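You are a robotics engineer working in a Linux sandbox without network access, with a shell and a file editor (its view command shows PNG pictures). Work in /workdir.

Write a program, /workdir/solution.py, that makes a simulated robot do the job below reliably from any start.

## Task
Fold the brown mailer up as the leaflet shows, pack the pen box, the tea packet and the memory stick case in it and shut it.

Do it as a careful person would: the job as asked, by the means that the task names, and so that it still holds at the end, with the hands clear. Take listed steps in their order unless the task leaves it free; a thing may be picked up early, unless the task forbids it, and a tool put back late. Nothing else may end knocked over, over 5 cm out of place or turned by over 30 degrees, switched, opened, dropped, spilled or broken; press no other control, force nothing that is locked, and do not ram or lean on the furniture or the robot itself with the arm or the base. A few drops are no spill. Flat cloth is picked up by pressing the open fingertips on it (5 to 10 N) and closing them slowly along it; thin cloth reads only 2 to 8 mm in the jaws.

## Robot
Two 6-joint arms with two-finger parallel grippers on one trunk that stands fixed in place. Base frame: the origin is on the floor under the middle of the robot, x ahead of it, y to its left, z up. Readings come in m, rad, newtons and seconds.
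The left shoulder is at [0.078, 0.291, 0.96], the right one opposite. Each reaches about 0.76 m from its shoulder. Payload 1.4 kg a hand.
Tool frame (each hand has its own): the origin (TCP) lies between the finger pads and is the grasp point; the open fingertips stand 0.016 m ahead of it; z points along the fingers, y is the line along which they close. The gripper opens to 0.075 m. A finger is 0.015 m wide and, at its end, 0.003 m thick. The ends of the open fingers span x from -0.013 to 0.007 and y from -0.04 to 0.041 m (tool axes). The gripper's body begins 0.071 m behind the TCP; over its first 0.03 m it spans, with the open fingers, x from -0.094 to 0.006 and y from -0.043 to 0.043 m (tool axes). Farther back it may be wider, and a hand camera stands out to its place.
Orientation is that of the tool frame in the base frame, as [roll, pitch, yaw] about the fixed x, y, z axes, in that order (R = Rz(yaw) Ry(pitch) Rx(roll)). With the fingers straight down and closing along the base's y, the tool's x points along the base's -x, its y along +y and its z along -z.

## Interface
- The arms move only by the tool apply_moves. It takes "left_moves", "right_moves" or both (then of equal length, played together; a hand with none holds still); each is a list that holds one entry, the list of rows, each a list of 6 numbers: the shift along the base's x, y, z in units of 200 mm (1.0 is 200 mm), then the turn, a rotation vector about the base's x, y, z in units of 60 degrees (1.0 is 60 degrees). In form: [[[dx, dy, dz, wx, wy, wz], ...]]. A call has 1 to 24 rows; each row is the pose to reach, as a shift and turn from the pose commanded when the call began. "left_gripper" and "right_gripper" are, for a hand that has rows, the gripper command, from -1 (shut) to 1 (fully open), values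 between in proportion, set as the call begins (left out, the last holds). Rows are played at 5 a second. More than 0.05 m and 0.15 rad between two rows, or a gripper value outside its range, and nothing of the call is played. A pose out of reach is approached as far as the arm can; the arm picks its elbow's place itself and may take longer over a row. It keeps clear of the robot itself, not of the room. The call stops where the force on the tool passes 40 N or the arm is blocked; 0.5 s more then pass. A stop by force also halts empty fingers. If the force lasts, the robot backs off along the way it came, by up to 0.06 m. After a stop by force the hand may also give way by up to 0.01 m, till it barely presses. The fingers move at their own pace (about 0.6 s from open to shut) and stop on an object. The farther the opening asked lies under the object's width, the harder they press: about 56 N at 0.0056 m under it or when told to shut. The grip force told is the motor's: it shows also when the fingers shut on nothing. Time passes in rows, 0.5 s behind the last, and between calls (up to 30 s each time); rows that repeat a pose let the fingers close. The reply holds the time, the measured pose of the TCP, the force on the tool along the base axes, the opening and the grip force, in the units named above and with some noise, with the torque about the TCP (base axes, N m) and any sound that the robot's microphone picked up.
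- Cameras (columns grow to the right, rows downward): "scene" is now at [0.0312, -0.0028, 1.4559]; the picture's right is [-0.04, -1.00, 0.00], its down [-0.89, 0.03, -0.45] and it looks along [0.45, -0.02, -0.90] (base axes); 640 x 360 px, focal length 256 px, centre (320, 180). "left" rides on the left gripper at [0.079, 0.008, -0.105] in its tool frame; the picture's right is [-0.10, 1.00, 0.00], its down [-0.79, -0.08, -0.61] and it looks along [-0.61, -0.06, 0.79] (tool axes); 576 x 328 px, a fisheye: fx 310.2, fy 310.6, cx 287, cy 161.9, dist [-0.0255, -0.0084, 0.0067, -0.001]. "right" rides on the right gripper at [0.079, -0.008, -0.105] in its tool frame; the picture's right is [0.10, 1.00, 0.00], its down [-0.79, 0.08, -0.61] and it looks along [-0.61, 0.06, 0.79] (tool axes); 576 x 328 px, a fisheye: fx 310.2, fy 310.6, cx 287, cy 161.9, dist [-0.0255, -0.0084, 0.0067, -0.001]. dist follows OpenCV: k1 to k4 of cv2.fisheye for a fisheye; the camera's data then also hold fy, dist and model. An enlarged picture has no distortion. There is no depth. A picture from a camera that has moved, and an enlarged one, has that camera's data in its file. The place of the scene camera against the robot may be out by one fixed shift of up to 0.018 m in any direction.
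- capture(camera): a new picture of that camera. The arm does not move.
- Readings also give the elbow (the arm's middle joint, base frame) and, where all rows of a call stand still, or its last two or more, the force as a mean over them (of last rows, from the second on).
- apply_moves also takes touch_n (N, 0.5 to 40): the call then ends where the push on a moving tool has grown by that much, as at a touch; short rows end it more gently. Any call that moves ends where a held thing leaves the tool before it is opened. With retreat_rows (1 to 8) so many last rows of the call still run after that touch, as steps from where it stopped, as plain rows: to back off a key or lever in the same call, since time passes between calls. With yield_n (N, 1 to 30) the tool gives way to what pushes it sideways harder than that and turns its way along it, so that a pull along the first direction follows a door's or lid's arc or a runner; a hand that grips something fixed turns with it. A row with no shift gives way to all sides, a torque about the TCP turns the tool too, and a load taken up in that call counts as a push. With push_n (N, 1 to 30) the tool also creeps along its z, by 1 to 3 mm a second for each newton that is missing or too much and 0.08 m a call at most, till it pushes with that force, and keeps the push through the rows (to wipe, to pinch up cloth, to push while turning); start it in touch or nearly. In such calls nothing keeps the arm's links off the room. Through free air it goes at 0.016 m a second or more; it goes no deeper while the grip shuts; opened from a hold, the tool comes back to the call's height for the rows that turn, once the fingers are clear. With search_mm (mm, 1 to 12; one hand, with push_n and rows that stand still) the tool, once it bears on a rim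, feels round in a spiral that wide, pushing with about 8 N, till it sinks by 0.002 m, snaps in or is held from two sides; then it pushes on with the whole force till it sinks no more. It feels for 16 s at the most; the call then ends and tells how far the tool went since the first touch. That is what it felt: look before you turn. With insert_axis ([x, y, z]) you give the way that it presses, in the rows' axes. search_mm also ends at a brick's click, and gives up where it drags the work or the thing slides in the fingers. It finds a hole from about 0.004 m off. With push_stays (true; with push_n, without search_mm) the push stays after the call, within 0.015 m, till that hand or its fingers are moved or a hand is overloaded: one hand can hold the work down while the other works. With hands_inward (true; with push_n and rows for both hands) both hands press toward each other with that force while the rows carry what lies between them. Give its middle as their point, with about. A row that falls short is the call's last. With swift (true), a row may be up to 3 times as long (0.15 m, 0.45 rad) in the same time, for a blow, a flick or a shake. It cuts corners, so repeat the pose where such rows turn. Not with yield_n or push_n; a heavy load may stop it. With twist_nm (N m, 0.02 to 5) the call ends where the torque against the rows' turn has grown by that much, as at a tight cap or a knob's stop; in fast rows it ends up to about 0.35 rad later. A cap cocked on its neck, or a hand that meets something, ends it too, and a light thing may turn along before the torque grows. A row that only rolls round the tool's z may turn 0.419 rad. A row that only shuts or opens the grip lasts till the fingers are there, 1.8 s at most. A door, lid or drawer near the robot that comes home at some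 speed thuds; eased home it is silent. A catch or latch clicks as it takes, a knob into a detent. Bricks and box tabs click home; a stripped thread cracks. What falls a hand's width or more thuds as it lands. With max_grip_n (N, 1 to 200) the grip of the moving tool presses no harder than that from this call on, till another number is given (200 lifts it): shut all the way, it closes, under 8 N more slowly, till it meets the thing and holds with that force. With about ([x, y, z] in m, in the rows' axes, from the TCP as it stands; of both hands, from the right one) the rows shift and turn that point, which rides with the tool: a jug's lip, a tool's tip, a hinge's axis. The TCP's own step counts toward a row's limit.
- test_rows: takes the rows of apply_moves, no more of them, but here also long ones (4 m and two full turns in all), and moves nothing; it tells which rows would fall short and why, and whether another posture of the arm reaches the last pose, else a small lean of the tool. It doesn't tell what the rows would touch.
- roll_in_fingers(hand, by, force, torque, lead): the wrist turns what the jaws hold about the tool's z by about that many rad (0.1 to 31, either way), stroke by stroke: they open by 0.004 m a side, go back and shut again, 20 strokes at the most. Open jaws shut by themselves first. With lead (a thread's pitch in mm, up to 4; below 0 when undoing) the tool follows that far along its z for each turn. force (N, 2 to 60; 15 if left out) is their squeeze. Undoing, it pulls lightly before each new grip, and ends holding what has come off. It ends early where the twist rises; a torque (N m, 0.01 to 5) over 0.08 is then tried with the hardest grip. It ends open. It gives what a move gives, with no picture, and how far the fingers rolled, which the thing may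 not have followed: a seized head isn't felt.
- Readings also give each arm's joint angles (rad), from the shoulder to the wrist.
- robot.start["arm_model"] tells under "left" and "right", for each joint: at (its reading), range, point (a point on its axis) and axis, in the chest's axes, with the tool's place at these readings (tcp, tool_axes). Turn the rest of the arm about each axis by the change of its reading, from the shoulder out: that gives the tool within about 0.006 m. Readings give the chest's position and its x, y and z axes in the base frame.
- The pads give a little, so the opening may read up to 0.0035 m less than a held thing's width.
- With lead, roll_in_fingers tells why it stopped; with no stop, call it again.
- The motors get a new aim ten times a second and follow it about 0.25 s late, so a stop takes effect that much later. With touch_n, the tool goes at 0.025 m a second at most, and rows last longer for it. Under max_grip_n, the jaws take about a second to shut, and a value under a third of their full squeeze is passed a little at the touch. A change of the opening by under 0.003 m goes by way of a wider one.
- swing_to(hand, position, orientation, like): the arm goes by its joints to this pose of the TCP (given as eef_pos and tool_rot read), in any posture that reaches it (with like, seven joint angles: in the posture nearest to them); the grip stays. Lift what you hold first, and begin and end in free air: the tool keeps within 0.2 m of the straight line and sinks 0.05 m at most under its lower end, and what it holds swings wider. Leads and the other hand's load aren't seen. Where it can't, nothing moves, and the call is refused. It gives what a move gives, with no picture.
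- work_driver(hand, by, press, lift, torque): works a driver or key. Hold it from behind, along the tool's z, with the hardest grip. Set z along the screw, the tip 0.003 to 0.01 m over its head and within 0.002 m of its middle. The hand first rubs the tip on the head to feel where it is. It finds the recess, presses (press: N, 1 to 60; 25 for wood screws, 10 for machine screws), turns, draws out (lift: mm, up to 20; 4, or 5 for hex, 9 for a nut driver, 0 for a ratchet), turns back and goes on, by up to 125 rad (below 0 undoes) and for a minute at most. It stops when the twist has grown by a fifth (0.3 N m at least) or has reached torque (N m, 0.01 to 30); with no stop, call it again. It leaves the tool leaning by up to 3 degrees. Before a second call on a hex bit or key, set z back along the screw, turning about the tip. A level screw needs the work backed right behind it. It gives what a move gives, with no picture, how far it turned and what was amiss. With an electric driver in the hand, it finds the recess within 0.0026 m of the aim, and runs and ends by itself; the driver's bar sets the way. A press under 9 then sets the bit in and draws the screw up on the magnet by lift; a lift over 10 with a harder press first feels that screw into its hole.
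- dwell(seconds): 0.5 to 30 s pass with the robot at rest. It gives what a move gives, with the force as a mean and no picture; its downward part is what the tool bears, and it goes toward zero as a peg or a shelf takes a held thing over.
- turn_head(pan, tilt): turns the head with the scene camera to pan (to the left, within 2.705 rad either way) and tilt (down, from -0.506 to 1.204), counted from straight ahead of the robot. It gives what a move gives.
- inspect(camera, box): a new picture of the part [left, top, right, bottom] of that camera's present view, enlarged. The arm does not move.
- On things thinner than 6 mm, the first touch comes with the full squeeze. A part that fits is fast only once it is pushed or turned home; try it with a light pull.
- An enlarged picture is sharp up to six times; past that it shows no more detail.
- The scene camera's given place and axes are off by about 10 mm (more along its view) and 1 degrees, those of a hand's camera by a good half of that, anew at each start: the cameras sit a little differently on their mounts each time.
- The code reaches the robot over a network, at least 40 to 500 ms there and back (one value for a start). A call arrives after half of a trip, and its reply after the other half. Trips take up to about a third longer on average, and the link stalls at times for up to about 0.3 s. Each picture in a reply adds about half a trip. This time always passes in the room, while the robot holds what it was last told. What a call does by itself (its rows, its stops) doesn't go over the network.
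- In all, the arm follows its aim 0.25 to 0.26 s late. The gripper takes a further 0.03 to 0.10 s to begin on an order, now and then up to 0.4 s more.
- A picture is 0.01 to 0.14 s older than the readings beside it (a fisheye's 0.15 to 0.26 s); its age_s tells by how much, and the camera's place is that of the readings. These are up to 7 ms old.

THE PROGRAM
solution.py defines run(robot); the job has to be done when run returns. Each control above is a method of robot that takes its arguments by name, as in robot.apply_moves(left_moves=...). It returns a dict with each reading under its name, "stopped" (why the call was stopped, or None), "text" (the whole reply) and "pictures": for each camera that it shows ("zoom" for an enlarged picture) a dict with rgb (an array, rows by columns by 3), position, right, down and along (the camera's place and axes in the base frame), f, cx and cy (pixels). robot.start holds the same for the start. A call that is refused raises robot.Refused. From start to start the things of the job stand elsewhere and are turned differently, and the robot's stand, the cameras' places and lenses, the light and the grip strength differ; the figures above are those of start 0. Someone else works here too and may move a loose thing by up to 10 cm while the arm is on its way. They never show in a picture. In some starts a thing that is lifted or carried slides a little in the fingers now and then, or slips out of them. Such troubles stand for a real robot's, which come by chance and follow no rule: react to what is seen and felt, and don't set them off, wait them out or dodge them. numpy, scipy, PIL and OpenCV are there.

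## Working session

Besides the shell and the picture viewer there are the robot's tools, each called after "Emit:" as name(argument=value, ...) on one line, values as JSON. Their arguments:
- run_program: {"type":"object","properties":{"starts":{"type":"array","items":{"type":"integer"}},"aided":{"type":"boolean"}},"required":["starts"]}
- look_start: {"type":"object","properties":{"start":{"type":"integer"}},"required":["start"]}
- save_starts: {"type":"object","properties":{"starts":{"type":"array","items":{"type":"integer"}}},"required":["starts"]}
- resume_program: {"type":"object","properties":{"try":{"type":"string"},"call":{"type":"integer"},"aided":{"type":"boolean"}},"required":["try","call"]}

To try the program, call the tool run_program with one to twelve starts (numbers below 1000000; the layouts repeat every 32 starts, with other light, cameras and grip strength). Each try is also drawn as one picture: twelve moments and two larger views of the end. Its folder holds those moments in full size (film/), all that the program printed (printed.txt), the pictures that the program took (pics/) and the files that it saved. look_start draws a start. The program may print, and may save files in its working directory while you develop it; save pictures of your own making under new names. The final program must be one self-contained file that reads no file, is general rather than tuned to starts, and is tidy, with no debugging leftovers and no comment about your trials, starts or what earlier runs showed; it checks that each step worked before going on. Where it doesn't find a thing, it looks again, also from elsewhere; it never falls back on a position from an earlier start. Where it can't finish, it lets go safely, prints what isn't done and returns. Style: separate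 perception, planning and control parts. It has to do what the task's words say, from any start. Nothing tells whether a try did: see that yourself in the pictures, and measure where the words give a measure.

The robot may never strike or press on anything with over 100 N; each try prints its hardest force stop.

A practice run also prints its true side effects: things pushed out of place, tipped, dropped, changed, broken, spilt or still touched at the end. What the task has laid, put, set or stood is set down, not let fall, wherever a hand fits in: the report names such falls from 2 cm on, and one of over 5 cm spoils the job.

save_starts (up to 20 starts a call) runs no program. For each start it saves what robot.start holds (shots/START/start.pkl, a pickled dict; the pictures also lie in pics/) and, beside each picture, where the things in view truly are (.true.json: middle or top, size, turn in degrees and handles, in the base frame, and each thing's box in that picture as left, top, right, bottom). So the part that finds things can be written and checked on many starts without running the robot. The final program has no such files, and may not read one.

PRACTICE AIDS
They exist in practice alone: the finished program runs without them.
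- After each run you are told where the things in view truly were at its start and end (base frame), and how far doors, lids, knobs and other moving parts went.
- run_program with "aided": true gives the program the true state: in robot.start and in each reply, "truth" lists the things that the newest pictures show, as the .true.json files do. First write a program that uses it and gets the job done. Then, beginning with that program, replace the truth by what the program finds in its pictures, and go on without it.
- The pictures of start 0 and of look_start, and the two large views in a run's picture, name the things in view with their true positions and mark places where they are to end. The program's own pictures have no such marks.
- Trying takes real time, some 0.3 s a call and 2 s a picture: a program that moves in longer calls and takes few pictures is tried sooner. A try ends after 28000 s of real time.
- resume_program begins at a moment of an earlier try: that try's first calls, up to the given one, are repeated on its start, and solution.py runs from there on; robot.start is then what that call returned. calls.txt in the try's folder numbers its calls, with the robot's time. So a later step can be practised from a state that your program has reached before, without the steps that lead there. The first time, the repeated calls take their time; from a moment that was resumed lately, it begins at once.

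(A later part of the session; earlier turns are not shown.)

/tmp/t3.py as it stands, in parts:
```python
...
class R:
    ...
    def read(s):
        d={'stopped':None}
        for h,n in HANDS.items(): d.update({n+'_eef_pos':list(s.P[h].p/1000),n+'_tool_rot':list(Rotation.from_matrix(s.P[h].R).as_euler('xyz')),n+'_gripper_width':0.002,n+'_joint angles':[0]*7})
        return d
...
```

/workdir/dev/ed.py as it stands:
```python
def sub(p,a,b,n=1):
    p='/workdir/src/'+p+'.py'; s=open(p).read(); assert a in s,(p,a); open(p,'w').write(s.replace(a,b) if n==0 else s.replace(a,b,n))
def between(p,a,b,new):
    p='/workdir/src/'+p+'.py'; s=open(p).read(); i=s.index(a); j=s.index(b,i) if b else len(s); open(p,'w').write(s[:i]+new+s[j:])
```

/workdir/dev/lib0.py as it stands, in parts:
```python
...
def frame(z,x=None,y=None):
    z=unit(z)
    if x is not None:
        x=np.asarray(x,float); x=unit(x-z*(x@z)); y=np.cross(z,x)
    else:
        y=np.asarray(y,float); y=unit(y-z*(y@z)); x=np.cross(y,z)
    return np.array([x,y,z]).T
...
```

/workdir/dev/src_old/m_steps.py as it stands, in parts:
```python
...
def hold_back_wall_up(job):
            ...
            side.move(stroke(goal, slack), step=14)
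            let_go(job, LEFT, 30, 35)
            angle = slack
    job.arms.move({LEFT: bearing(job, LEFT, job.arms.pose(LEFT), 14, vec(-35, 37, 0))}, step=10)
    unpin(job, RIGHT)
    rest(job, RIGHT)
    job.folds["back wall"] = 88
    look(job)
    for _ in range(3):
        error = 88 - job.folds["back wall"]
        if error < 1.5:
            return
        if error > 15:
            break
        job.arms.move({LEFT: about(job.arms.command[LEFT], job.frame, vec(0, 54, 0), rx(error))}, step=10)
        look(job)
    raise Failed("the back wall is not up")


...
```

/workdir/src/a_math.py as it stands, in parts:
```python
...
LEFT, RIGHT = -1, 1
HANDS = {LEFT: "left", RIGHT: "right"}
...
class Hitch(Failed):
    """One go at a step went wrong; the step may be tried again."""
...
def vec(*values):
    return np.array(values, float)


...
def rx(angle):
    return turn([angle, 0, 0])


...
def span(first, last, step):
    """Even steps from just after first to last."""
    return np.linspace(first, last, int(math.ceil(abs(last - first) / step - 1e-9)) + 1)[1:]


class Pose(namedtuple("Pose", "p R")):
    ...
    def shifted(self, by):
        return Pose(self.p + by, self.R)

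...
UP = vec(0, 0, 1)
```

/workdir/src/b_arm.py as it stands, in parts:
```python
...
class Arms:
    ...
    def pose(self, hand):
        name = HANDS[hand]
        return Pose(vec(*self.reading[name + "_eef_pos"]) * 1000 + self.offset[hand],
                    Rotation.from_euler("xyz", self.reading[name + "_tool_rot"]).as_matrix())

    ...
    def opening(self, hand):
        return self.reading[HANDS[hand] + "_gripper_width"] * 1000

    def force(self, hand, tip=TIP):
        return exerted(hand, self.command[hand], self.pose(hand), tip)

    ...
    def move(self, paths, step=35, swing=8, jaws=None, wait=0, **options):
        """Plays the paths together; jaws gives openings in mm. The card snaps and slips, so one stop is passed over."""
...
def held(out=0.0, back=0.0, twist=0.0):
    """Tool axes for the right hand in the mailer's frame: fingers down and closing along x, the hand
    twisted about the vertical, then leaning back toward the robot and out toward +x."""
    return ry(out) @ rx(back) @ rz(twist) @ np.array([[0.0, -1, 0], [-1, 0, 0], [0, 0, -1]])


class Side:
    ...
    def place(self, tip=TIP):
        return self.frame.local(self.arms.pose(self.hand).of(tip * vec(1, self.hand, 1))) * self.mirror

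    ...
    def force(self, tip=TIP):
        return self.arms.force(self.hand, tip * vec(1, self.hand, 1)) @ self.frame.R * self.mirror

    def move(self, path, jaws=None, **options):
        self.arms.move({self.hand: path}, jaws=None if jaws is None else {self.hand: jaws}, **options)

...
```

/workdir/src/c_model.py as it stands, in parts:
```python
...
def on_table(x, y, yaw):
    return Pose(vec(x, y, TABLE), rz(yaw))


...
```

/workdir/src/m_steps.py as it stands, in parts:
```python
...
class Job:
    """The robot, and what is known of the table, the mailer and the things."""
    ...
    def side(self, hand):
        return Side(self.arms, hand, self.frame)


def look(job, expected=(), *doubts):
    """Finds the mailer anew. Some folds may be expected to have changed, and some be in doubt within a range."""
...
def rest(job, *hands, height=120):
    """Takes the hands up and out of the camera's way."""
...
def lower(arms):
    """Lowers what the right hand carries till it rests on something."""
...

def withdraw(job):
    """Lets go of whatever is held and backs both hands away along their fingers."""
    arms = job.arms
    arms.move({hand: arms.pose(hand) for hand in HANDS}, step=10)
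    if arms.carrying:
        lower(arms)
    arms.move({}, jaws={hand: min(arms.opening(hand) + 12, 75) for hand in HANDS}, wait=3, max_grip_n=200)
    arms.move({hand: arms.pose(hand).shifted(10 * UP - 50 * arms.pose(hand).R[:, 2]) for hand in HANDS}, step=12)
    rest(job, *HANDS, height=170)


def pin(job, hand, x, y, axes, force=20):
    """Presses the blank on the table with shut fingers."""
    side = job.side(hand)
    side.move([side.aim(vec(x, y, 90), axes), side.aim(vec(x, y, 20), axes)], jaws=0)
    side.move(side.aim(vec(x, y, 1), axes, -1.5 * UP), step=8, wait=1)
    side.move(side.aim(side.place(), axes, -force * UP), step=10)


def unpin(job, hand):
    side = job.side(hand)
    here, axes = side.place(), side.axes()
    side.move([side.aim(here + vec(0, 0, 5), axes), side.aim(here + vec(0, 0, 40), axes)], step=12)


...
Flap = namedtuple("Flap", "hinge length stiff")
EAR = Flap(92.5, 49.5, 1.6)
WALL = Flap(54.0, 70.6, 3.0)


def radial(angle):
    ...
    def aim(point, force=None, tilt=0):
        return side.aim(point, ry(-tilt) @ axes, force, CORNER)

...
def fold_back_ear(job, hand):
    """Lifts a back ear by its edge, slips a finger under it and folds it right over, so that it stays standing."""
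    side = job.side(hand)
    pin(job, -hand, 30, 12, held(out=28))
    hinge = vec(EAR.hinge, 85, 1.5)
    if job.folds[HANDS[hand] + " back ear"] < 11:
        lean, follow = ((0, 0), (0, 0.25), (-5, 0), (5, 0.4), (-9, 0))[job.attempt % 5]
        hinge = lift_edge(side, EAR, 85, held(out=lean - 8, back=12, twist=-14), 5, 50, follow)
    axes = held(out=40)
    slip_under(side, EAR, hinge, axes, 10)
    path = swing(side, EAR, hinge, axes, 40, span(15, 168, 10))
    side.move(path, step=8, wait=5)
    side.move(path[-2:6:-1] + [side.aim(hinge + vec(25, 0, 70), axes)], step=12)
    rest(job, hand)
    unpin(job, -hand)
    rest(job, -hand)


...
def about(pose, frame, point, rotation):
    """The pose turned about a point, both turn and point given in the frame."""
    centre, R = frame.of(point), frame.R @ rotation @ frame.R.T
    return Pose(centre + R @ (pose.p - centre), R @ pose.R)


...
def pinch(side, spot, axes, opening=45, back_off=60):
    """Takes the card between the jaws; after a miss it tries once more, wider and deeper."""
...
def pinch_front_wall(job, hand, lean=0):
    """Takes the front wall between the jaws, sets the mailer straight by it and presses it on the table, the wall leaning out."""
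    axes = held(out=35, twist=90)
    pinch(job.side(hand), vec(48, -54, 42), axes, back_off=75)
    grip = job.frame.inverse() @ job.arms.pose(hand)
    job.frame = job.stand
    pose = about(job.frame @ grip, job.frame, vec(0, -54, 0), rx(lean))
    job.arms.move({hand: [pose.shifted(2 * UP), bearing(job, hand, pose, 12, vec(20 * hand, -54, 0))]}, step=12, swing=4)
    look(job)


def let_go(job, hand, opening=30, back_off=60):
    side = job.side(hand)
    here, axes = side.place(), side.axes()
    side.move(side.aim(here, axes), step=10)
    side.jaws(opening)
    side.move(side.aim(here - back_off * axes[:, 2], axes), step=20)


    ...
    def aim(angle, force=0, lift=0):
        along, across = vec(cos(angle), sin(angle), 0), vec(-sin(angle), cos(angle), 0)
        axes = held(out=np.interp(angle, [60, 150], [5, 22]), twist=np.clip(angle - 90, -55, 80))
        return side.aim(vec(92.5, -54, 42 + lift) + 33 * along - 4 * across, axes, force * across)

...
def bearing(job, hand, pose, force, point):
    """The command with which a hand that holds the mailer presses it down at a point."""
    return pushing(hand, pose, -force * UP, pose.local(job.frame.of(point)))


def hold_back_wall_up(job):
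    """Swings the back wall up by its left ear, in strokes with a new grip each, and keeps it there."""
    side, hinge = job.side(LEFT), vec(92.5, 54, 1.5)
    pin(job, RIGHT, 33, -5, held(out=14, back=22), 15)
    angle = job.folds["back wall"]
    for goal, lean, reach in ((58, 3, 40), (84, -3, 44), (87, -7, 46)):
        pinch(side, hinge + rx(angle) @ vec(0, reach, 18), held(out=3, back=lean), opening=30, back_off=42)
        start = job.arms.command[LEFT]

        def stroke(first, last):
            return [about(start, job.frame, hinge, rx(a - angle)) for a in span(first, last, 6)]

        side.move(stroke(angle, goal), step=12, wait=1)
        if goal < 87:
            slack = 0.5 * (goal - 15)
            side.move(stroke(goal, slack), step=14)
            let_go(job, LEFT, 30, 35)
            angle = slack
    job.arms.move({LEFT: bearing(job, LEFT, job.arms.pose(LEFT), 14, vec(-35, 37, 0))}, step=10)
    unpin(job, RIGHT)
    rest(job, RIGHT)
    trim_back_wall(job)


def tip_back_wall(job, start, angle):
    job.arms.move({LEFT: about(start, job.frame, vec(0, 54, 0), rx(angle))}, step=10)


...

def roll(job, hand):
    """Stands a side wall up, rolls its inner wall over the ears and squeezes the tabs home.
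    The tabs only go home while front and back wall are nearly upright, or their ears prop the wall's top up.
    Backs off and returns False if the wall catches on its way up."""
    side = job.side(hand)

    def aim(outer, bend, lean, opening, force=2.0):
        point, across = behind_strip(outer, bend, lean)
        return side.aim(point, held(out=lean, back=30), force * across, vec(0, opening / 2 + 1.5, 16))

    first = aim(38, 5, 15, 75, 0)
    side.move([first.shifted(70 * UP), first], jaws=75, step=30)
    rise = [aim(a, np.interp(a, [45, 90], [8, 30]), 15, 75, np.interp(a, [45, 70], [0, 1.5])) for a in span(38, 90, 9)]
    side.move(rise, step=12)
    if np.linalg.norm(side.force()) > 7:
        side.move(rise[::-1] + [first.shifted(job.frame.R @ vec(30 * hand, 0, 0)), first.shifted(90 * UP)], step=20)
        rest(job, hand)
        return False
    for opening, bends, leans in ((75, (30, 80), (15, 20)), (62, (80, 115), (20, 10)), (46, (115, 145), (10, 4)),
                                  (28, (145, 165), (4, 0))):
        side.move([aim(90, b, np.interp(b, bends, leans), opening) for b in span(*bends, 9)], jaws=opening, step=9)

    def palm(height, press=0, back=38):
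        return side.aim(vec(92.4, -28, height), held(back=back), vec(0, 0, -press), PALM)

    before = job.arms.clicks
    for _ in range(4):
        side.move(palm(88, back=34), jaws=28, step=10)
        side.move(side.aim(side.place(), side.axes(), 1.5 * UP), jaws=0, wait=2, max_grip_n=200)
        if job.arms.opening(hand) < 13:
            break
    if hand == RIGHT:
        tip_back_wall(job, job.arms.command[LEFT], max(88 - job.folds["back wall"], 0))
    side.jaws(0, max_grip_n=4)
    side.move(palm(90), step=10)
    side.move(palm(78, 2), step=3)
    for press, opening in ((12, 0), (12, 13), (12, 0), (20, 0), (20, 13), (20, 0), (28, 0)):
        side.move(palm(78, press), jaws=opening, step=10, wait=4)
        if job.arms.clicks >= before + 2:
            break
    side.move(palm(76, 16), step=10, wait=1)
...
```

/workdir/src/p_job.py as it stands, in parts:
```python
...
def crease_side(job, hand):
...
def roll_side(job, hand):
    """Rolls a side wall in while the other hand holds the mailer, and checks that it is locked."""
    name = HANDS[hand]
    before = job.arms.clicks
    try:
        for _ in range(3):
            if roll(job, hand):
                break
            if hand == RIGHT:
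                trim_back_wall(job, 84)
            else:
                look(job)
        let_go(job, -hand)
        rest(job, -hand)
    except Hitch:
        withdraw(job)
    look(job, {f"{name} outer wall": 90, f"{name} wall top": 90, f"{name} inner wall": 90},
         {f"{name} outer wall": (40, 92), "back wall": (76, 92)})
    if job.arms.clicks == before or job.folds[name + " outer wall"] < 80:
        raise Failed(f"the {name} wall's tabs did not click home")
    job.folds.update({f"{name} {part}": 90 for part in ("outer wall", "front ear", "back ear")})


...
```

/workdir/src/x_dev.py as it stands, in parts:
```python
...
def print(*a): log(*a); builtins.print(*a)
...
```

```bash
cd /workdir; cp -r src /tmp/src_084; head -30 src/a_math.py; cat dev/ed.py; python3 - <<'E'
exec(open('dev/ed.py').read())
s=open('src/m_steps.py').read()
a=s.index('def hold_back_wall_up(job):'); b=s.index('def roll(job, hand):')
new='''def turn_back_wall(job, by, **options):
    start = job.arms.command[LEFT]
    job.arms.move({LEFT: [about(start, job.frame, BACK_HINGE, rx(a)) for a in span(0, by, 6)]}, **options)


def find_back_wall(job):
    rest(job, LEFT)
    with suppress(Hitch):
        look(job, {}, {"back wall": (0, 48)})


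def lift_back_wall(job, goal, lean, reach):
    """Takes the left back ear and swings the back wall up by it."""
    for _ in range(3):
        angle = job.folds["back wall"]
        with suppress(Hitch):
            pinch(job.side(LEFT), BACK_HINGE + rx(angle) @ vec(0, reach, 18), held(out=3, back=lean), opening=30, back_off=42)
            break
        let_go(job, LEFT, 40, 50)
        find_back_wall(job)
    else:
        raise Hitch("the jaws missed the back ear")
    turn_back_wall(job, goal - angle, step=12, wait=1)
    job.folds["back wall"] = goal


def ease_back_wall(job):
    """Lets the back wall sink to where its crease holds it, and lets go of the ear."""
    slack = 0.5 * (job.folds["back wall"] - 15)
    turn_back_wall(job, slack - job.folds["back wall"], step=14)
    job.folds["back wall"] = slack
    astray = np.linalg.norm(job.arms.pose(LEFT).p - job.arms.command[LEFT].p) > 16
    let_go(job, LEFT, 30, 35)
    if astray:
        find_back_wall(job)


def hold_back_wall_up(job):
    """Swings the back wall up in strokes with a new grip each, and keeps it there.
    The base stays pinned whenever the ear is let go, or the lid's weight would tip it up."""
    def pin_base():
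        pin(job, RIGHT, 33, -5, held(out=14, back=22), 19)

    pin_base()
    for stroke in ((58, 3, 40), (84, -3, 44)):
        lift_back_wall(job, *stroke)
        ease_back_wall(job)
    for last in (False, False, True):
        lift_back_wall(job, 87, -7, 46)
        job.arms.move({LEFT: bearing(job, LEFT, job.arms.pose(LEFT), 14, vec(-35, 37, 0))}, step=10)
        unpin(job, RIGHT)
        rest(job, RIGHT)
        trim_back_wall(job)
        if last or 82 <= job.folds["back wall"] <= 90:
            return
        pin_base()
        job.arms.move({LEFT: job.arms.pose(LEFT)}, step=10)
        ease_back_wall(job)


def trim_back_wall(job, goal=86):
    """Sets the held back wall just short of upright, where the side strip passes in front of the lid's wing."""
    total = 0
    for _ in range(5):
        look(job, {"back wall": 87}, {"back wall": (64, 102)})
        by = np.clip(goal - job.folds["back wall"], -14 - total, 10 - total)
        if abs(by) <= 2:
            return
        turn_back_wall(job, by, step=10)
        total += by


'''
s=s[:a]+new+s[b:]
open('src/m_steps.py','w').write(s)
sub('m_steps','WALL = Flap(54.0, 70.6, 3.0)\n','WALL = Flap(54.0, 70.6, 3.0)\nBACK_HINGE = vec(92.5, 54, 1.5)\n')
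sub('m_steps','tip_back_wall(job, job.arms.command[LEFT], max(88 - job.folds["back wall"], 0))','turn_back_wall(job, np.clip(88 - job.folds["back wall"], 0, 7), step=10)')
sub('m_steps','''    side.move([first.shifted(70 * UP), first], jaws=75, step=30)
''','''    beside = first.shifted(job.frame.R @ vec(26 * hand, 0, -8))
    side.move([beside.shifted(78 * UP), beside], jaws=75, step=30)
''')
sub('m_steps','''    side.move(rise, step=12)
    if np.linalg.norm(side.force()) > 7:
        side.move(rise[::-1] + [first.shifted(job.frame.R @ vec(30 * hand, 0, 0)), first.shifted(90 * UP)], step=20)
        rest(job, hand)
        return False
''','''    side.move(rise, step=12)
    if np.linalg.norm(side.force()) > 7:
        side.move(rise[::-1] + [beside, beside.shifted(98 * UP)], step=20)
        rest(job, hand)
        return
''')
sub('m_steps','''    rest(job, hand)
    return True
''','''    rest(job, hand)
''')
sub('m_steps','Backs off and returns False if the wall catches on its way up.','Backs off if the wall catches on its way up.')
sub('m_steps','''    axes = held(out=35, twist=90)
    pinch(job.side(hand), vec(48, -54, 42), axes, back_off=75)
''','''    side, axes = job.side(hand), held(out=35, twist=90)
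    side.move(side.aim(vec(68, -54, 125), axes), jaws=45, step=25)
    pinch(side, vec(44 - 3 * job.attempt, -54, 47), axes, back_off=40)
''')
sub('p_job','''        for _ in range(3):
            if roll(job, hand):
                break
''','''        for _ in range(4):
            roll(job, hand)
            if job.arms.clicks > before:
                break
''')
E
grep -n 'tip_back_wall\|def span' -A2 src/*.py; grep -n 'pinch_front_wall' src/*.py
```

```text
"""Folds the roll-end mailer, packs three things in it and shuts it.

Lengths are in mm and angles in degrees, except where the robot is spoken to.
The mailer's frame lies on the table under the middle of its base: x to the
robot's right, y toward the lid, z up.
"""
import math
import re
from collections import namedtuple
from itertools import product
from operator import itemgetter

import cv2
import numpy as np
from scipy.optimize import least_squares
from scipy.spatial.transform import Rotation

LEFT, RIGHT = -1, 1
HANDS = {LEFT: "left", RIGHT: "right"}


class Failed(Exception):
    """A step of the job could not be done."""


class Hitch(Failed):
    """One go at a step went wrong; the step may be tried again."""


# ---------------------------------------------------------------- geometry
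def sub(p,a,b,n=1):
    p='/workdir/src/'+p+'.py'; s=open(p).read(); assert a in s,(p,a); open(p,'w').write(s.replace(a,b) if n==0 else s.replace(a,b,n))
def between(p,a,b,new):
    p='/workdir/src/'+p+'.py'; s=open(p).read(); i=s.index(a); j=s.index(b,i) if b else len(s); open(p,'w').write(s[:i]+new+s[j:])
src/a_math.py:72:def span(first, last, step):
src/a_math.py-73-    """Even steps from just after first to last."""
src/a_math.py-74-    return np.linspace(first, last, int(math.ceil(abs(last - first) / step - 1e-9)) + 1)[1:]
src/m_steps.py:230:def pinch_front_wall(job, hand, lean=0):
src/m_steps.py:253:    pinch_front_wall(job, -hand, 3 + 4 * job.attempt)
src/p_job.py:97:        pinch_front_wall(job, -hand)
src/p_job.py:157:        pinch_front_wall(job, LEFT)
```

```bash
cd /workdir; cat src/n_end.py; cat build.py; cat /tmp/t3.py
```

```text
# ---------------------------------------------------------------- control: shutting the lid

def lid_at(angle, wall=83):
    return Pose(vec(0, 54, 1.5) + rx(wall) @ vec(0, 70.8, 0), rx(angle))


def wing_at(lid, angle):
    return lid @ Pose(vec(84.6, 0, 0), rz(-angle))


def tuck_at(lid, angle):
    return lid @ Pose(vec(0, 0, 103.4), rx(angle))


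def both(job, aim, stations, jaws=None, **options):
    paths = {hand: [aim(job.side(hand), *station) for station in stations] for hand in HANDS}
    job.arms.move(paths, jaws=None if jaws is None else {hand: jaws for hand in HANDS}, **options)


def by_wing(job, side, lid, angle, press=0, slid=0, pull=0, back_off=0):
    """The command for a hand that has a wing between its jaws, with the tray slid back and pressed on the table."""
    axes = held(out=54, twist=90)
    frame = lid_at(lid).shifted(vec(0, slid, 0))
    wing = wing_at(frame, angle)
    pose = side.aim(wing.of(vec(47, 0, 57) - back_off * axes[:, 2]), wing.R @ axes)
    hinge = job.frame.of((frame.p + vec(80, 0, 0)) * side.mirror)
    return pushing(side.hand, pose, job.frame.R @ vec(0, -pull, -press), pose.local(hinge))


def lid_angle(job):
    """How far the lid leans forward from upright."""
    return job.folds["lid"] + job.folds["back wall"] - 90


def take_wings(job, *hands):
    def path(hand):
        return [by_wing(job, job.side(hand), lid_angle(job), job.folds[HANDS[hand] + " wing"], back_off=back_off) for back_off in (50, 0)]

    job.arms.move({hand: path(hand) for hand in hands}, jaws=dict.fromkeys(hands, 45), step=25)
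    if not shut_on_card(job.arms, *hands):
        raise Hitch("the jaws missed a wing")


def crease_tuck(job, peak=96):
    """Pinches the tuck flap and tips it forward while the other hand holds the lid by a wing."""
    holder, side = job.side(LEFT), job.side(RIGHT)
    take_wings(job, LEFT)
    holder.move(by_wing(job, holder, -5, 0, 3, pull=1))
    axes = held(out=44, twist=90)

    def lid(angle):
        return np.interp(angle, [50, peak], [-5, -13])

    def aim(angle, back_off=0):
        tuck = tuck_at(lid_at(lid(angle)), angle)
        return side.aim(tuck.of(vec(0, 0, 44) - back_off * axes[:, 2]), tuck.R @ axes)

    def bend(angles, **options):
        job.arms.move({LEFT: [by_wing(job, holder, lid(a), 0, 3, pull=1) for a in angles],
                       RIGHT: [aim(a) for a in angles]}, **options)

    start = max(job.folds["tuck"], 12)
    side.move([aim(start, 50), aim(start)], jaws=65, step=25)
    if not shut_on_card(job.arms, RIGHT):
        raise Hitch("the jaws missed the tuck flap")
    bend(span(start, peak, 8), wait=1)
    bend(span(peak, peak / 2, 8))
    side.jaws(36)
    side.move(aim(peak / 2, 55), step=20)
    let_go(job, LEFT, 40, 50)
    rest(job, *HANDS)


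def wings_in(job, peak=68, lifted=7, lowered=27):
    """Creases the lid, turns both wings square and lets the lid down till the side walls hold them.
    The tray is slid back meanwhile, for the sake of the wrists."""
    start, turned = lid_angle(job), np.mean([job.folds[name + " wing"] for name in HANDS.values()])
    back = (job.frame.p - job.stand.p)[0]
    closer = (job.arms.offset[LEFT] - job.arms.offset[RIGHT])[1]
    square = min(90 + math.degrees((2 * 84.6 - closer - WRIST_GAP) / 380), 95)

    def aim(side, lid, angle, press, slid=60, sway=0, back_off=0):
        return by_wing(job, side, lid, angle + sway * side.hand, press, slid - back, back_off=back_off)

    take_wings(job, *HANDS)
    both(job, aim, [(start, a, 2, back) for a in span(turned + 1, 0, 8)])
    job.frame = job.stand.shifted(vec(back, 0, 0))
    both(job, aim, [(t, 0, 2, np.interp(t, [5, peak], [back, 80])) for t in span(start - 7, peak, 7)], step=22, wait=1)
    both(job, aim, [(t, 0, 3, np.interp(t, [lifted, peak], [60, 80])) for t in span(peak, lifted, 7)]
         + [(lifted, a, 2.5) for a in span(0, square, 8)], wait=1)
    both(job, aim, [(t, square, 2.5, 60, sway) for t, sway in ((13, 0), (19, 0), (22, 4), (24, -4), (26, 2), (lowered, 0))], step=10, swing=4)
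    both(job, aim, [(lowered, 90, 0)], jaws=12, wait=2)
    both(job, aim, [(lowered, 90, 0, 60, 0, 46)], step=15)
    job.frame = job.frame.shifted(job.frame.R @ vec(0, 60 - back, 0))
    job.arms.move({hand: job.side(hand).aim(vec(165, -40, 150), held(out=20, back=30, twist=30)) for hand in HANDS}, step=20)
    rest(job, *HANDS)


def lift_lid(job, hand):
    """Stands the lid up again by the wing that is still outside."""
    side, angle = job.side(hand), job.folds[HANDS[hand] + " wing"]
    take_wings(job, hand)
    side.move([by_wing(job, side, t, angle, 4) for t in span(lid_angle(job), 0, 6)], wait=2)
    let_go(job, hand, 30, 40)
    rest(job, hand)


def tuck_in(job):
    """Swings the tuck flap behind the front wall with one finger and takes the lid down with the other,
    while the second hand backs the box up."""
    stop, guide = job.side(LEFT), job.side(RIGHT)
    opening = 58
    lid, tuck = lid_angle(job), job.folds["tuck"]

    def steer(lid, angle, reach, tilt, force, press=0, lift=0):
        flap = tuck_at(lid_at(lid), angle)
        point = flap.of(vec(0, np.interp(angle, [50, 100], [5, 2.5]) + lift, reach))
        return guide.aim(point, rx(tilt) @ held(out=28, twist=90), flap.R @ vec(0, -force, -force * np.interp(angle, [75, 108], [0.45, 0])) - press * UP,
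                         vec(0, opening / 2 + 1, 16))

    def back_up(force=0, aside=0, behind=0, lift=0):
        return stop.aim(vec(aside - 10, 70 + behind, 56 + lift), held(out=50, back=-2, twist=90), vec(0, -force, 0))

    def follow(*stations):
        job.arms.move({LEFT: [back_up(max(station[4] - 1, 0)) for station in stations],
                       RIGHT: [steer(*station) for station in stations]}, step=7)

    stop.move([back_up(0, 170, 0, 70), back_up(0, 100, 20, 50), back_up(0, 0, 15), back_up()], jaws=0, step=25)
    over = steer(lid, tuck, 54, 16, 0, 0, 30)
    guide.move([over.shifted(job.frame.R @ vec(130, 0, 0)), over, steer(lid, tuck, 54, 16, 0, 0, 8)], jaws=opening, step=25)
    follow((lid + 1, tuck, 54, 16, 0.2), (37, 58, 53, 22, 0.6))
    follow((42, 68, 51, 29, 1.4), (43, 78, 49, 31, 2.2))
    follow((43, 88, 47, 30, 3), (44, 98, 44, 26, 3.6))
    follow((47, 108, 42, 17, 3.8))
    follow((55, 108, 42, 16, 3, 2), (62, 108, 42, 22, 2.5, 3), (69, 108, 42, 29, 2, 3.5))
    rear, axes = guide.place(vec(0, -opening / 2, 16)), guide.axes()
    for tilt, opening in ((-13, opening), (-22, 75)):
        job.arms.move({LEFT: back_up(), RIGHT: guide.aim(rear, rx(tilt) @ axes, vec(0, 0, -5.5), vec(0, -opening / 2, 16))},
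                      jaws={RIGHT: opening}, step=8, swing=5)
    guide.move(guide.aim(guide.place() + vec(25, -10, 70), guide.axes()), step=15)
    stop.move([back_up(0, 0, 15), back_up(0, 100, 20, 60)], step=20)
    rest(job, *HANDS, height=150)


def press_lid(job, level=88):
    """Presses the lid down till the fingertip is felt to be level with the walls."""
    side = job.side(RIGHT)
    axes = held(out=4, back=10, twist=90)

    def on_lid(lid, lift=0):
        return lid_at(lid).of(vec(15, 1.5 + lift, 84))

    side.move([side.aim(on_lid(60, 45), axes), side.aim(on_lid(60, 10), axes)], jaws=0, step=20)
    side.move([side.aim(on_lid(t), axes, -2 * UP) for t in span(60, level - 4, 6)], step=6, wait=2)
    for _ in range(10):
        left = side.place()[2] - on_lid(level)[2]
        if left < 1 or side.force()[2] < -16:
            break
        side.move(job.arms.command[RIGHT].shifted(-min(left + 0.5, 8) * UP), step=4, wait=2)
    side.move([side.aim(on_lid(level, 5), axes), side.aim(on_lid(level, 60), axes)], step=10)
    rest(job, RIGHT)
"""build.py 'a..b;expr' [run call] [-w f1,f2] : dev build;  build.py final"""
import sys,glob,base64,os
def source(): return ''.join(open(f).read() for f in sorted(glob.glob('/workdir/src/[a-w]_*.py')))
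def dev(todo,state=b'',offline=False,watch=()):
    extra=''.join(open(f).read() for f in sorted(glob.glob('/workdir/src/[x-z]_*.py')))
    return source()+extra+f"\nTODO={todo!r}\nSTATE={base64.b64encode(state).decode()!r}\nOFFLINE={offline}\nWATCH={watch!r}\n"
if __name__=='__main__':
    a=sys.argv[1:]; state=b''; watch=()
    if '-w' in a: watch=a[a.index('-w')+1].split(','); a=a[:a.index('-w')]
    if len(a)>1:
        d=glob.glob(f'/workdir/runs/{a[1]}' if '_' in a[1] else f'/workdir/runs/{int(a[1]):03d}_*')[0]
        state=open(f'{d}/state_{int(a[2]):03d}.pkl','rb').read(); print('resume',os.path.basename(d),a[2])
    s=source() if a[0]=='final' else dev(a[0].split(';'),state,watch=watch); compile(s,'solution.py','exec'); open('/workdir/solution.py','w').write(s)
# dry run of Arms.move against a robot that always falls short, and of raise_front_wall / fold_front_ear against an ideal one
import sys; sys.path.insert(0,'/workdir'); import build; exec(build.source())
class R:
    Refused=RuntimeError
    def __init__(s,bad): s.n=0; s.bad=bad; s.P={h:parked(h) for h in HANDS}; s.start=s.read()
    def read(s):
        d={'stopped':None}
        for h,n in HANDS.items(): d.update({n+'_eef_pos':list(s.P[h].p/1000),n+'_tool_rot':list(Rotation.from_matrix(s.P[h].R).as_euler('xyz')),n+'_gripper_width':0.002,n+'_joint angles':[0]*7})
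        return d
    def swing_to(s,**k): return s.read()
    def apply_moves(s,**k):
        s.n+=1; assert s.n<300
        if s.bad: return {**s.read(),'right hand out of reach':'row 1 (short by 0.007 m)'}
        for h,n in HANDS.items():
            if n+'_moves' in k: r=np.array(k[n+'_moves'][0][-1]); s.P[h]=Pose(s.P[h].p+r[:3]*200,turn(r[3:]*60)@s.P[h].R)
        return s.read()
r=R(True); a=Arms(r)
try: a.move({RIGHT:parked(RIGHT).shifted(vec(90,0,0))},step=9,wait=2)
except Hitch as h: print('hitch after',r.n)
a.move({RIGHT:parked(RIGHT).shifted(vec(9,0,0))},step=4); print('accepted',r.n)
look=lambda job,*a:None
r=R(False); job=Job(r); job.frame=job.stand=on_table(392,40,-90)
raise_front_wall(job); fold_front_ear(job,RIGHT); job.arms.carrying=True; withdraw(job); print('ok',r.n)
```

```bash
cd /workdir; python3 - <<'E'
exec(open('dev/ed.py').read())
sub('a_math','from collections import namedtuple\n','from collections import namedtuple\nfrom contextlib import suppress\n')
sub('m_steps','vec(44 - 3 * job.attempt, -54, 47)','vec(44 - 2 * job.attempt, -54, 47)')
between('m_steps','def withdraw(job):','def pin(','''def withdraw(job, hands=tuple(HANDS)):
    """Lets go of whatever is held and backs the hands away along their fingers."""
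    arms = job.arms
    arms.move({hand: arms.pose(hand) for hand in hands}, step=10)
    if arms.carrying:
        lower(arms)
    arms.move({}, jaws={hand: min(arms.opening(hand) + 12, 75) for hand in hands}, wait=3, max_grip_n=200)
    arms.move({hand: arms.pose(hand).shifted(10 * UP - 50 * arms.pose(hand).R[:, 2]) for hand in hands}, step=12)
    rest(job, *hands, height=170)


''')
between('p_job','''    try:
        for _ in range(4):''','    look(job, {f"{name} outer wall": 90','''    for _ in range(4):
        try:
            roll(job, hand)
        except Hitch:
            withdraw(job, [hand])
        if job.arms.clicks > before:
            break
        with suppress(Hitch):
            if hand == RIGHT:
                trim_back_wall(job, 84)
            else:
                look(job)
    let_go(job, -hand)
    rest(job, -hand)
''')
E
cat >> /tmp/t3.py <<'E'
def look(job,e=(),*d): job.folds.update(dict(e)); job.folds['back wall']=SEE.pop(0) if SEE and d else job.folds['back wall']
for SEE in ([86],[76,80,80,85]):
    r=R(False); job=Job(r); job.frame=job.stand=on_table(392,40,-90); hold_back_wall_up(job); print('bw',r.n,job.folds['back wall'],job.side(LEFT).place())
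try: roll_side(job,RIGHT)
except Failed as f: print(f,r.n)
withdraw(job,[RIGHT]); r.n=0; crease_side(job,LEFT) if 0 else pinch_front_wall(job,LEFT); print('ok')
E
python3 /tmp/t3.py && python3 build.py '..'
```

```text
hitch after 5
accepted 6
ok 31
bw 23 86 [141.38114153 -38.1802403  -12.69151751]
bw 39 85 [142.14679468 -36.76402908 -24.22154637]
the right wall's tabs did not click home 155
ok
```

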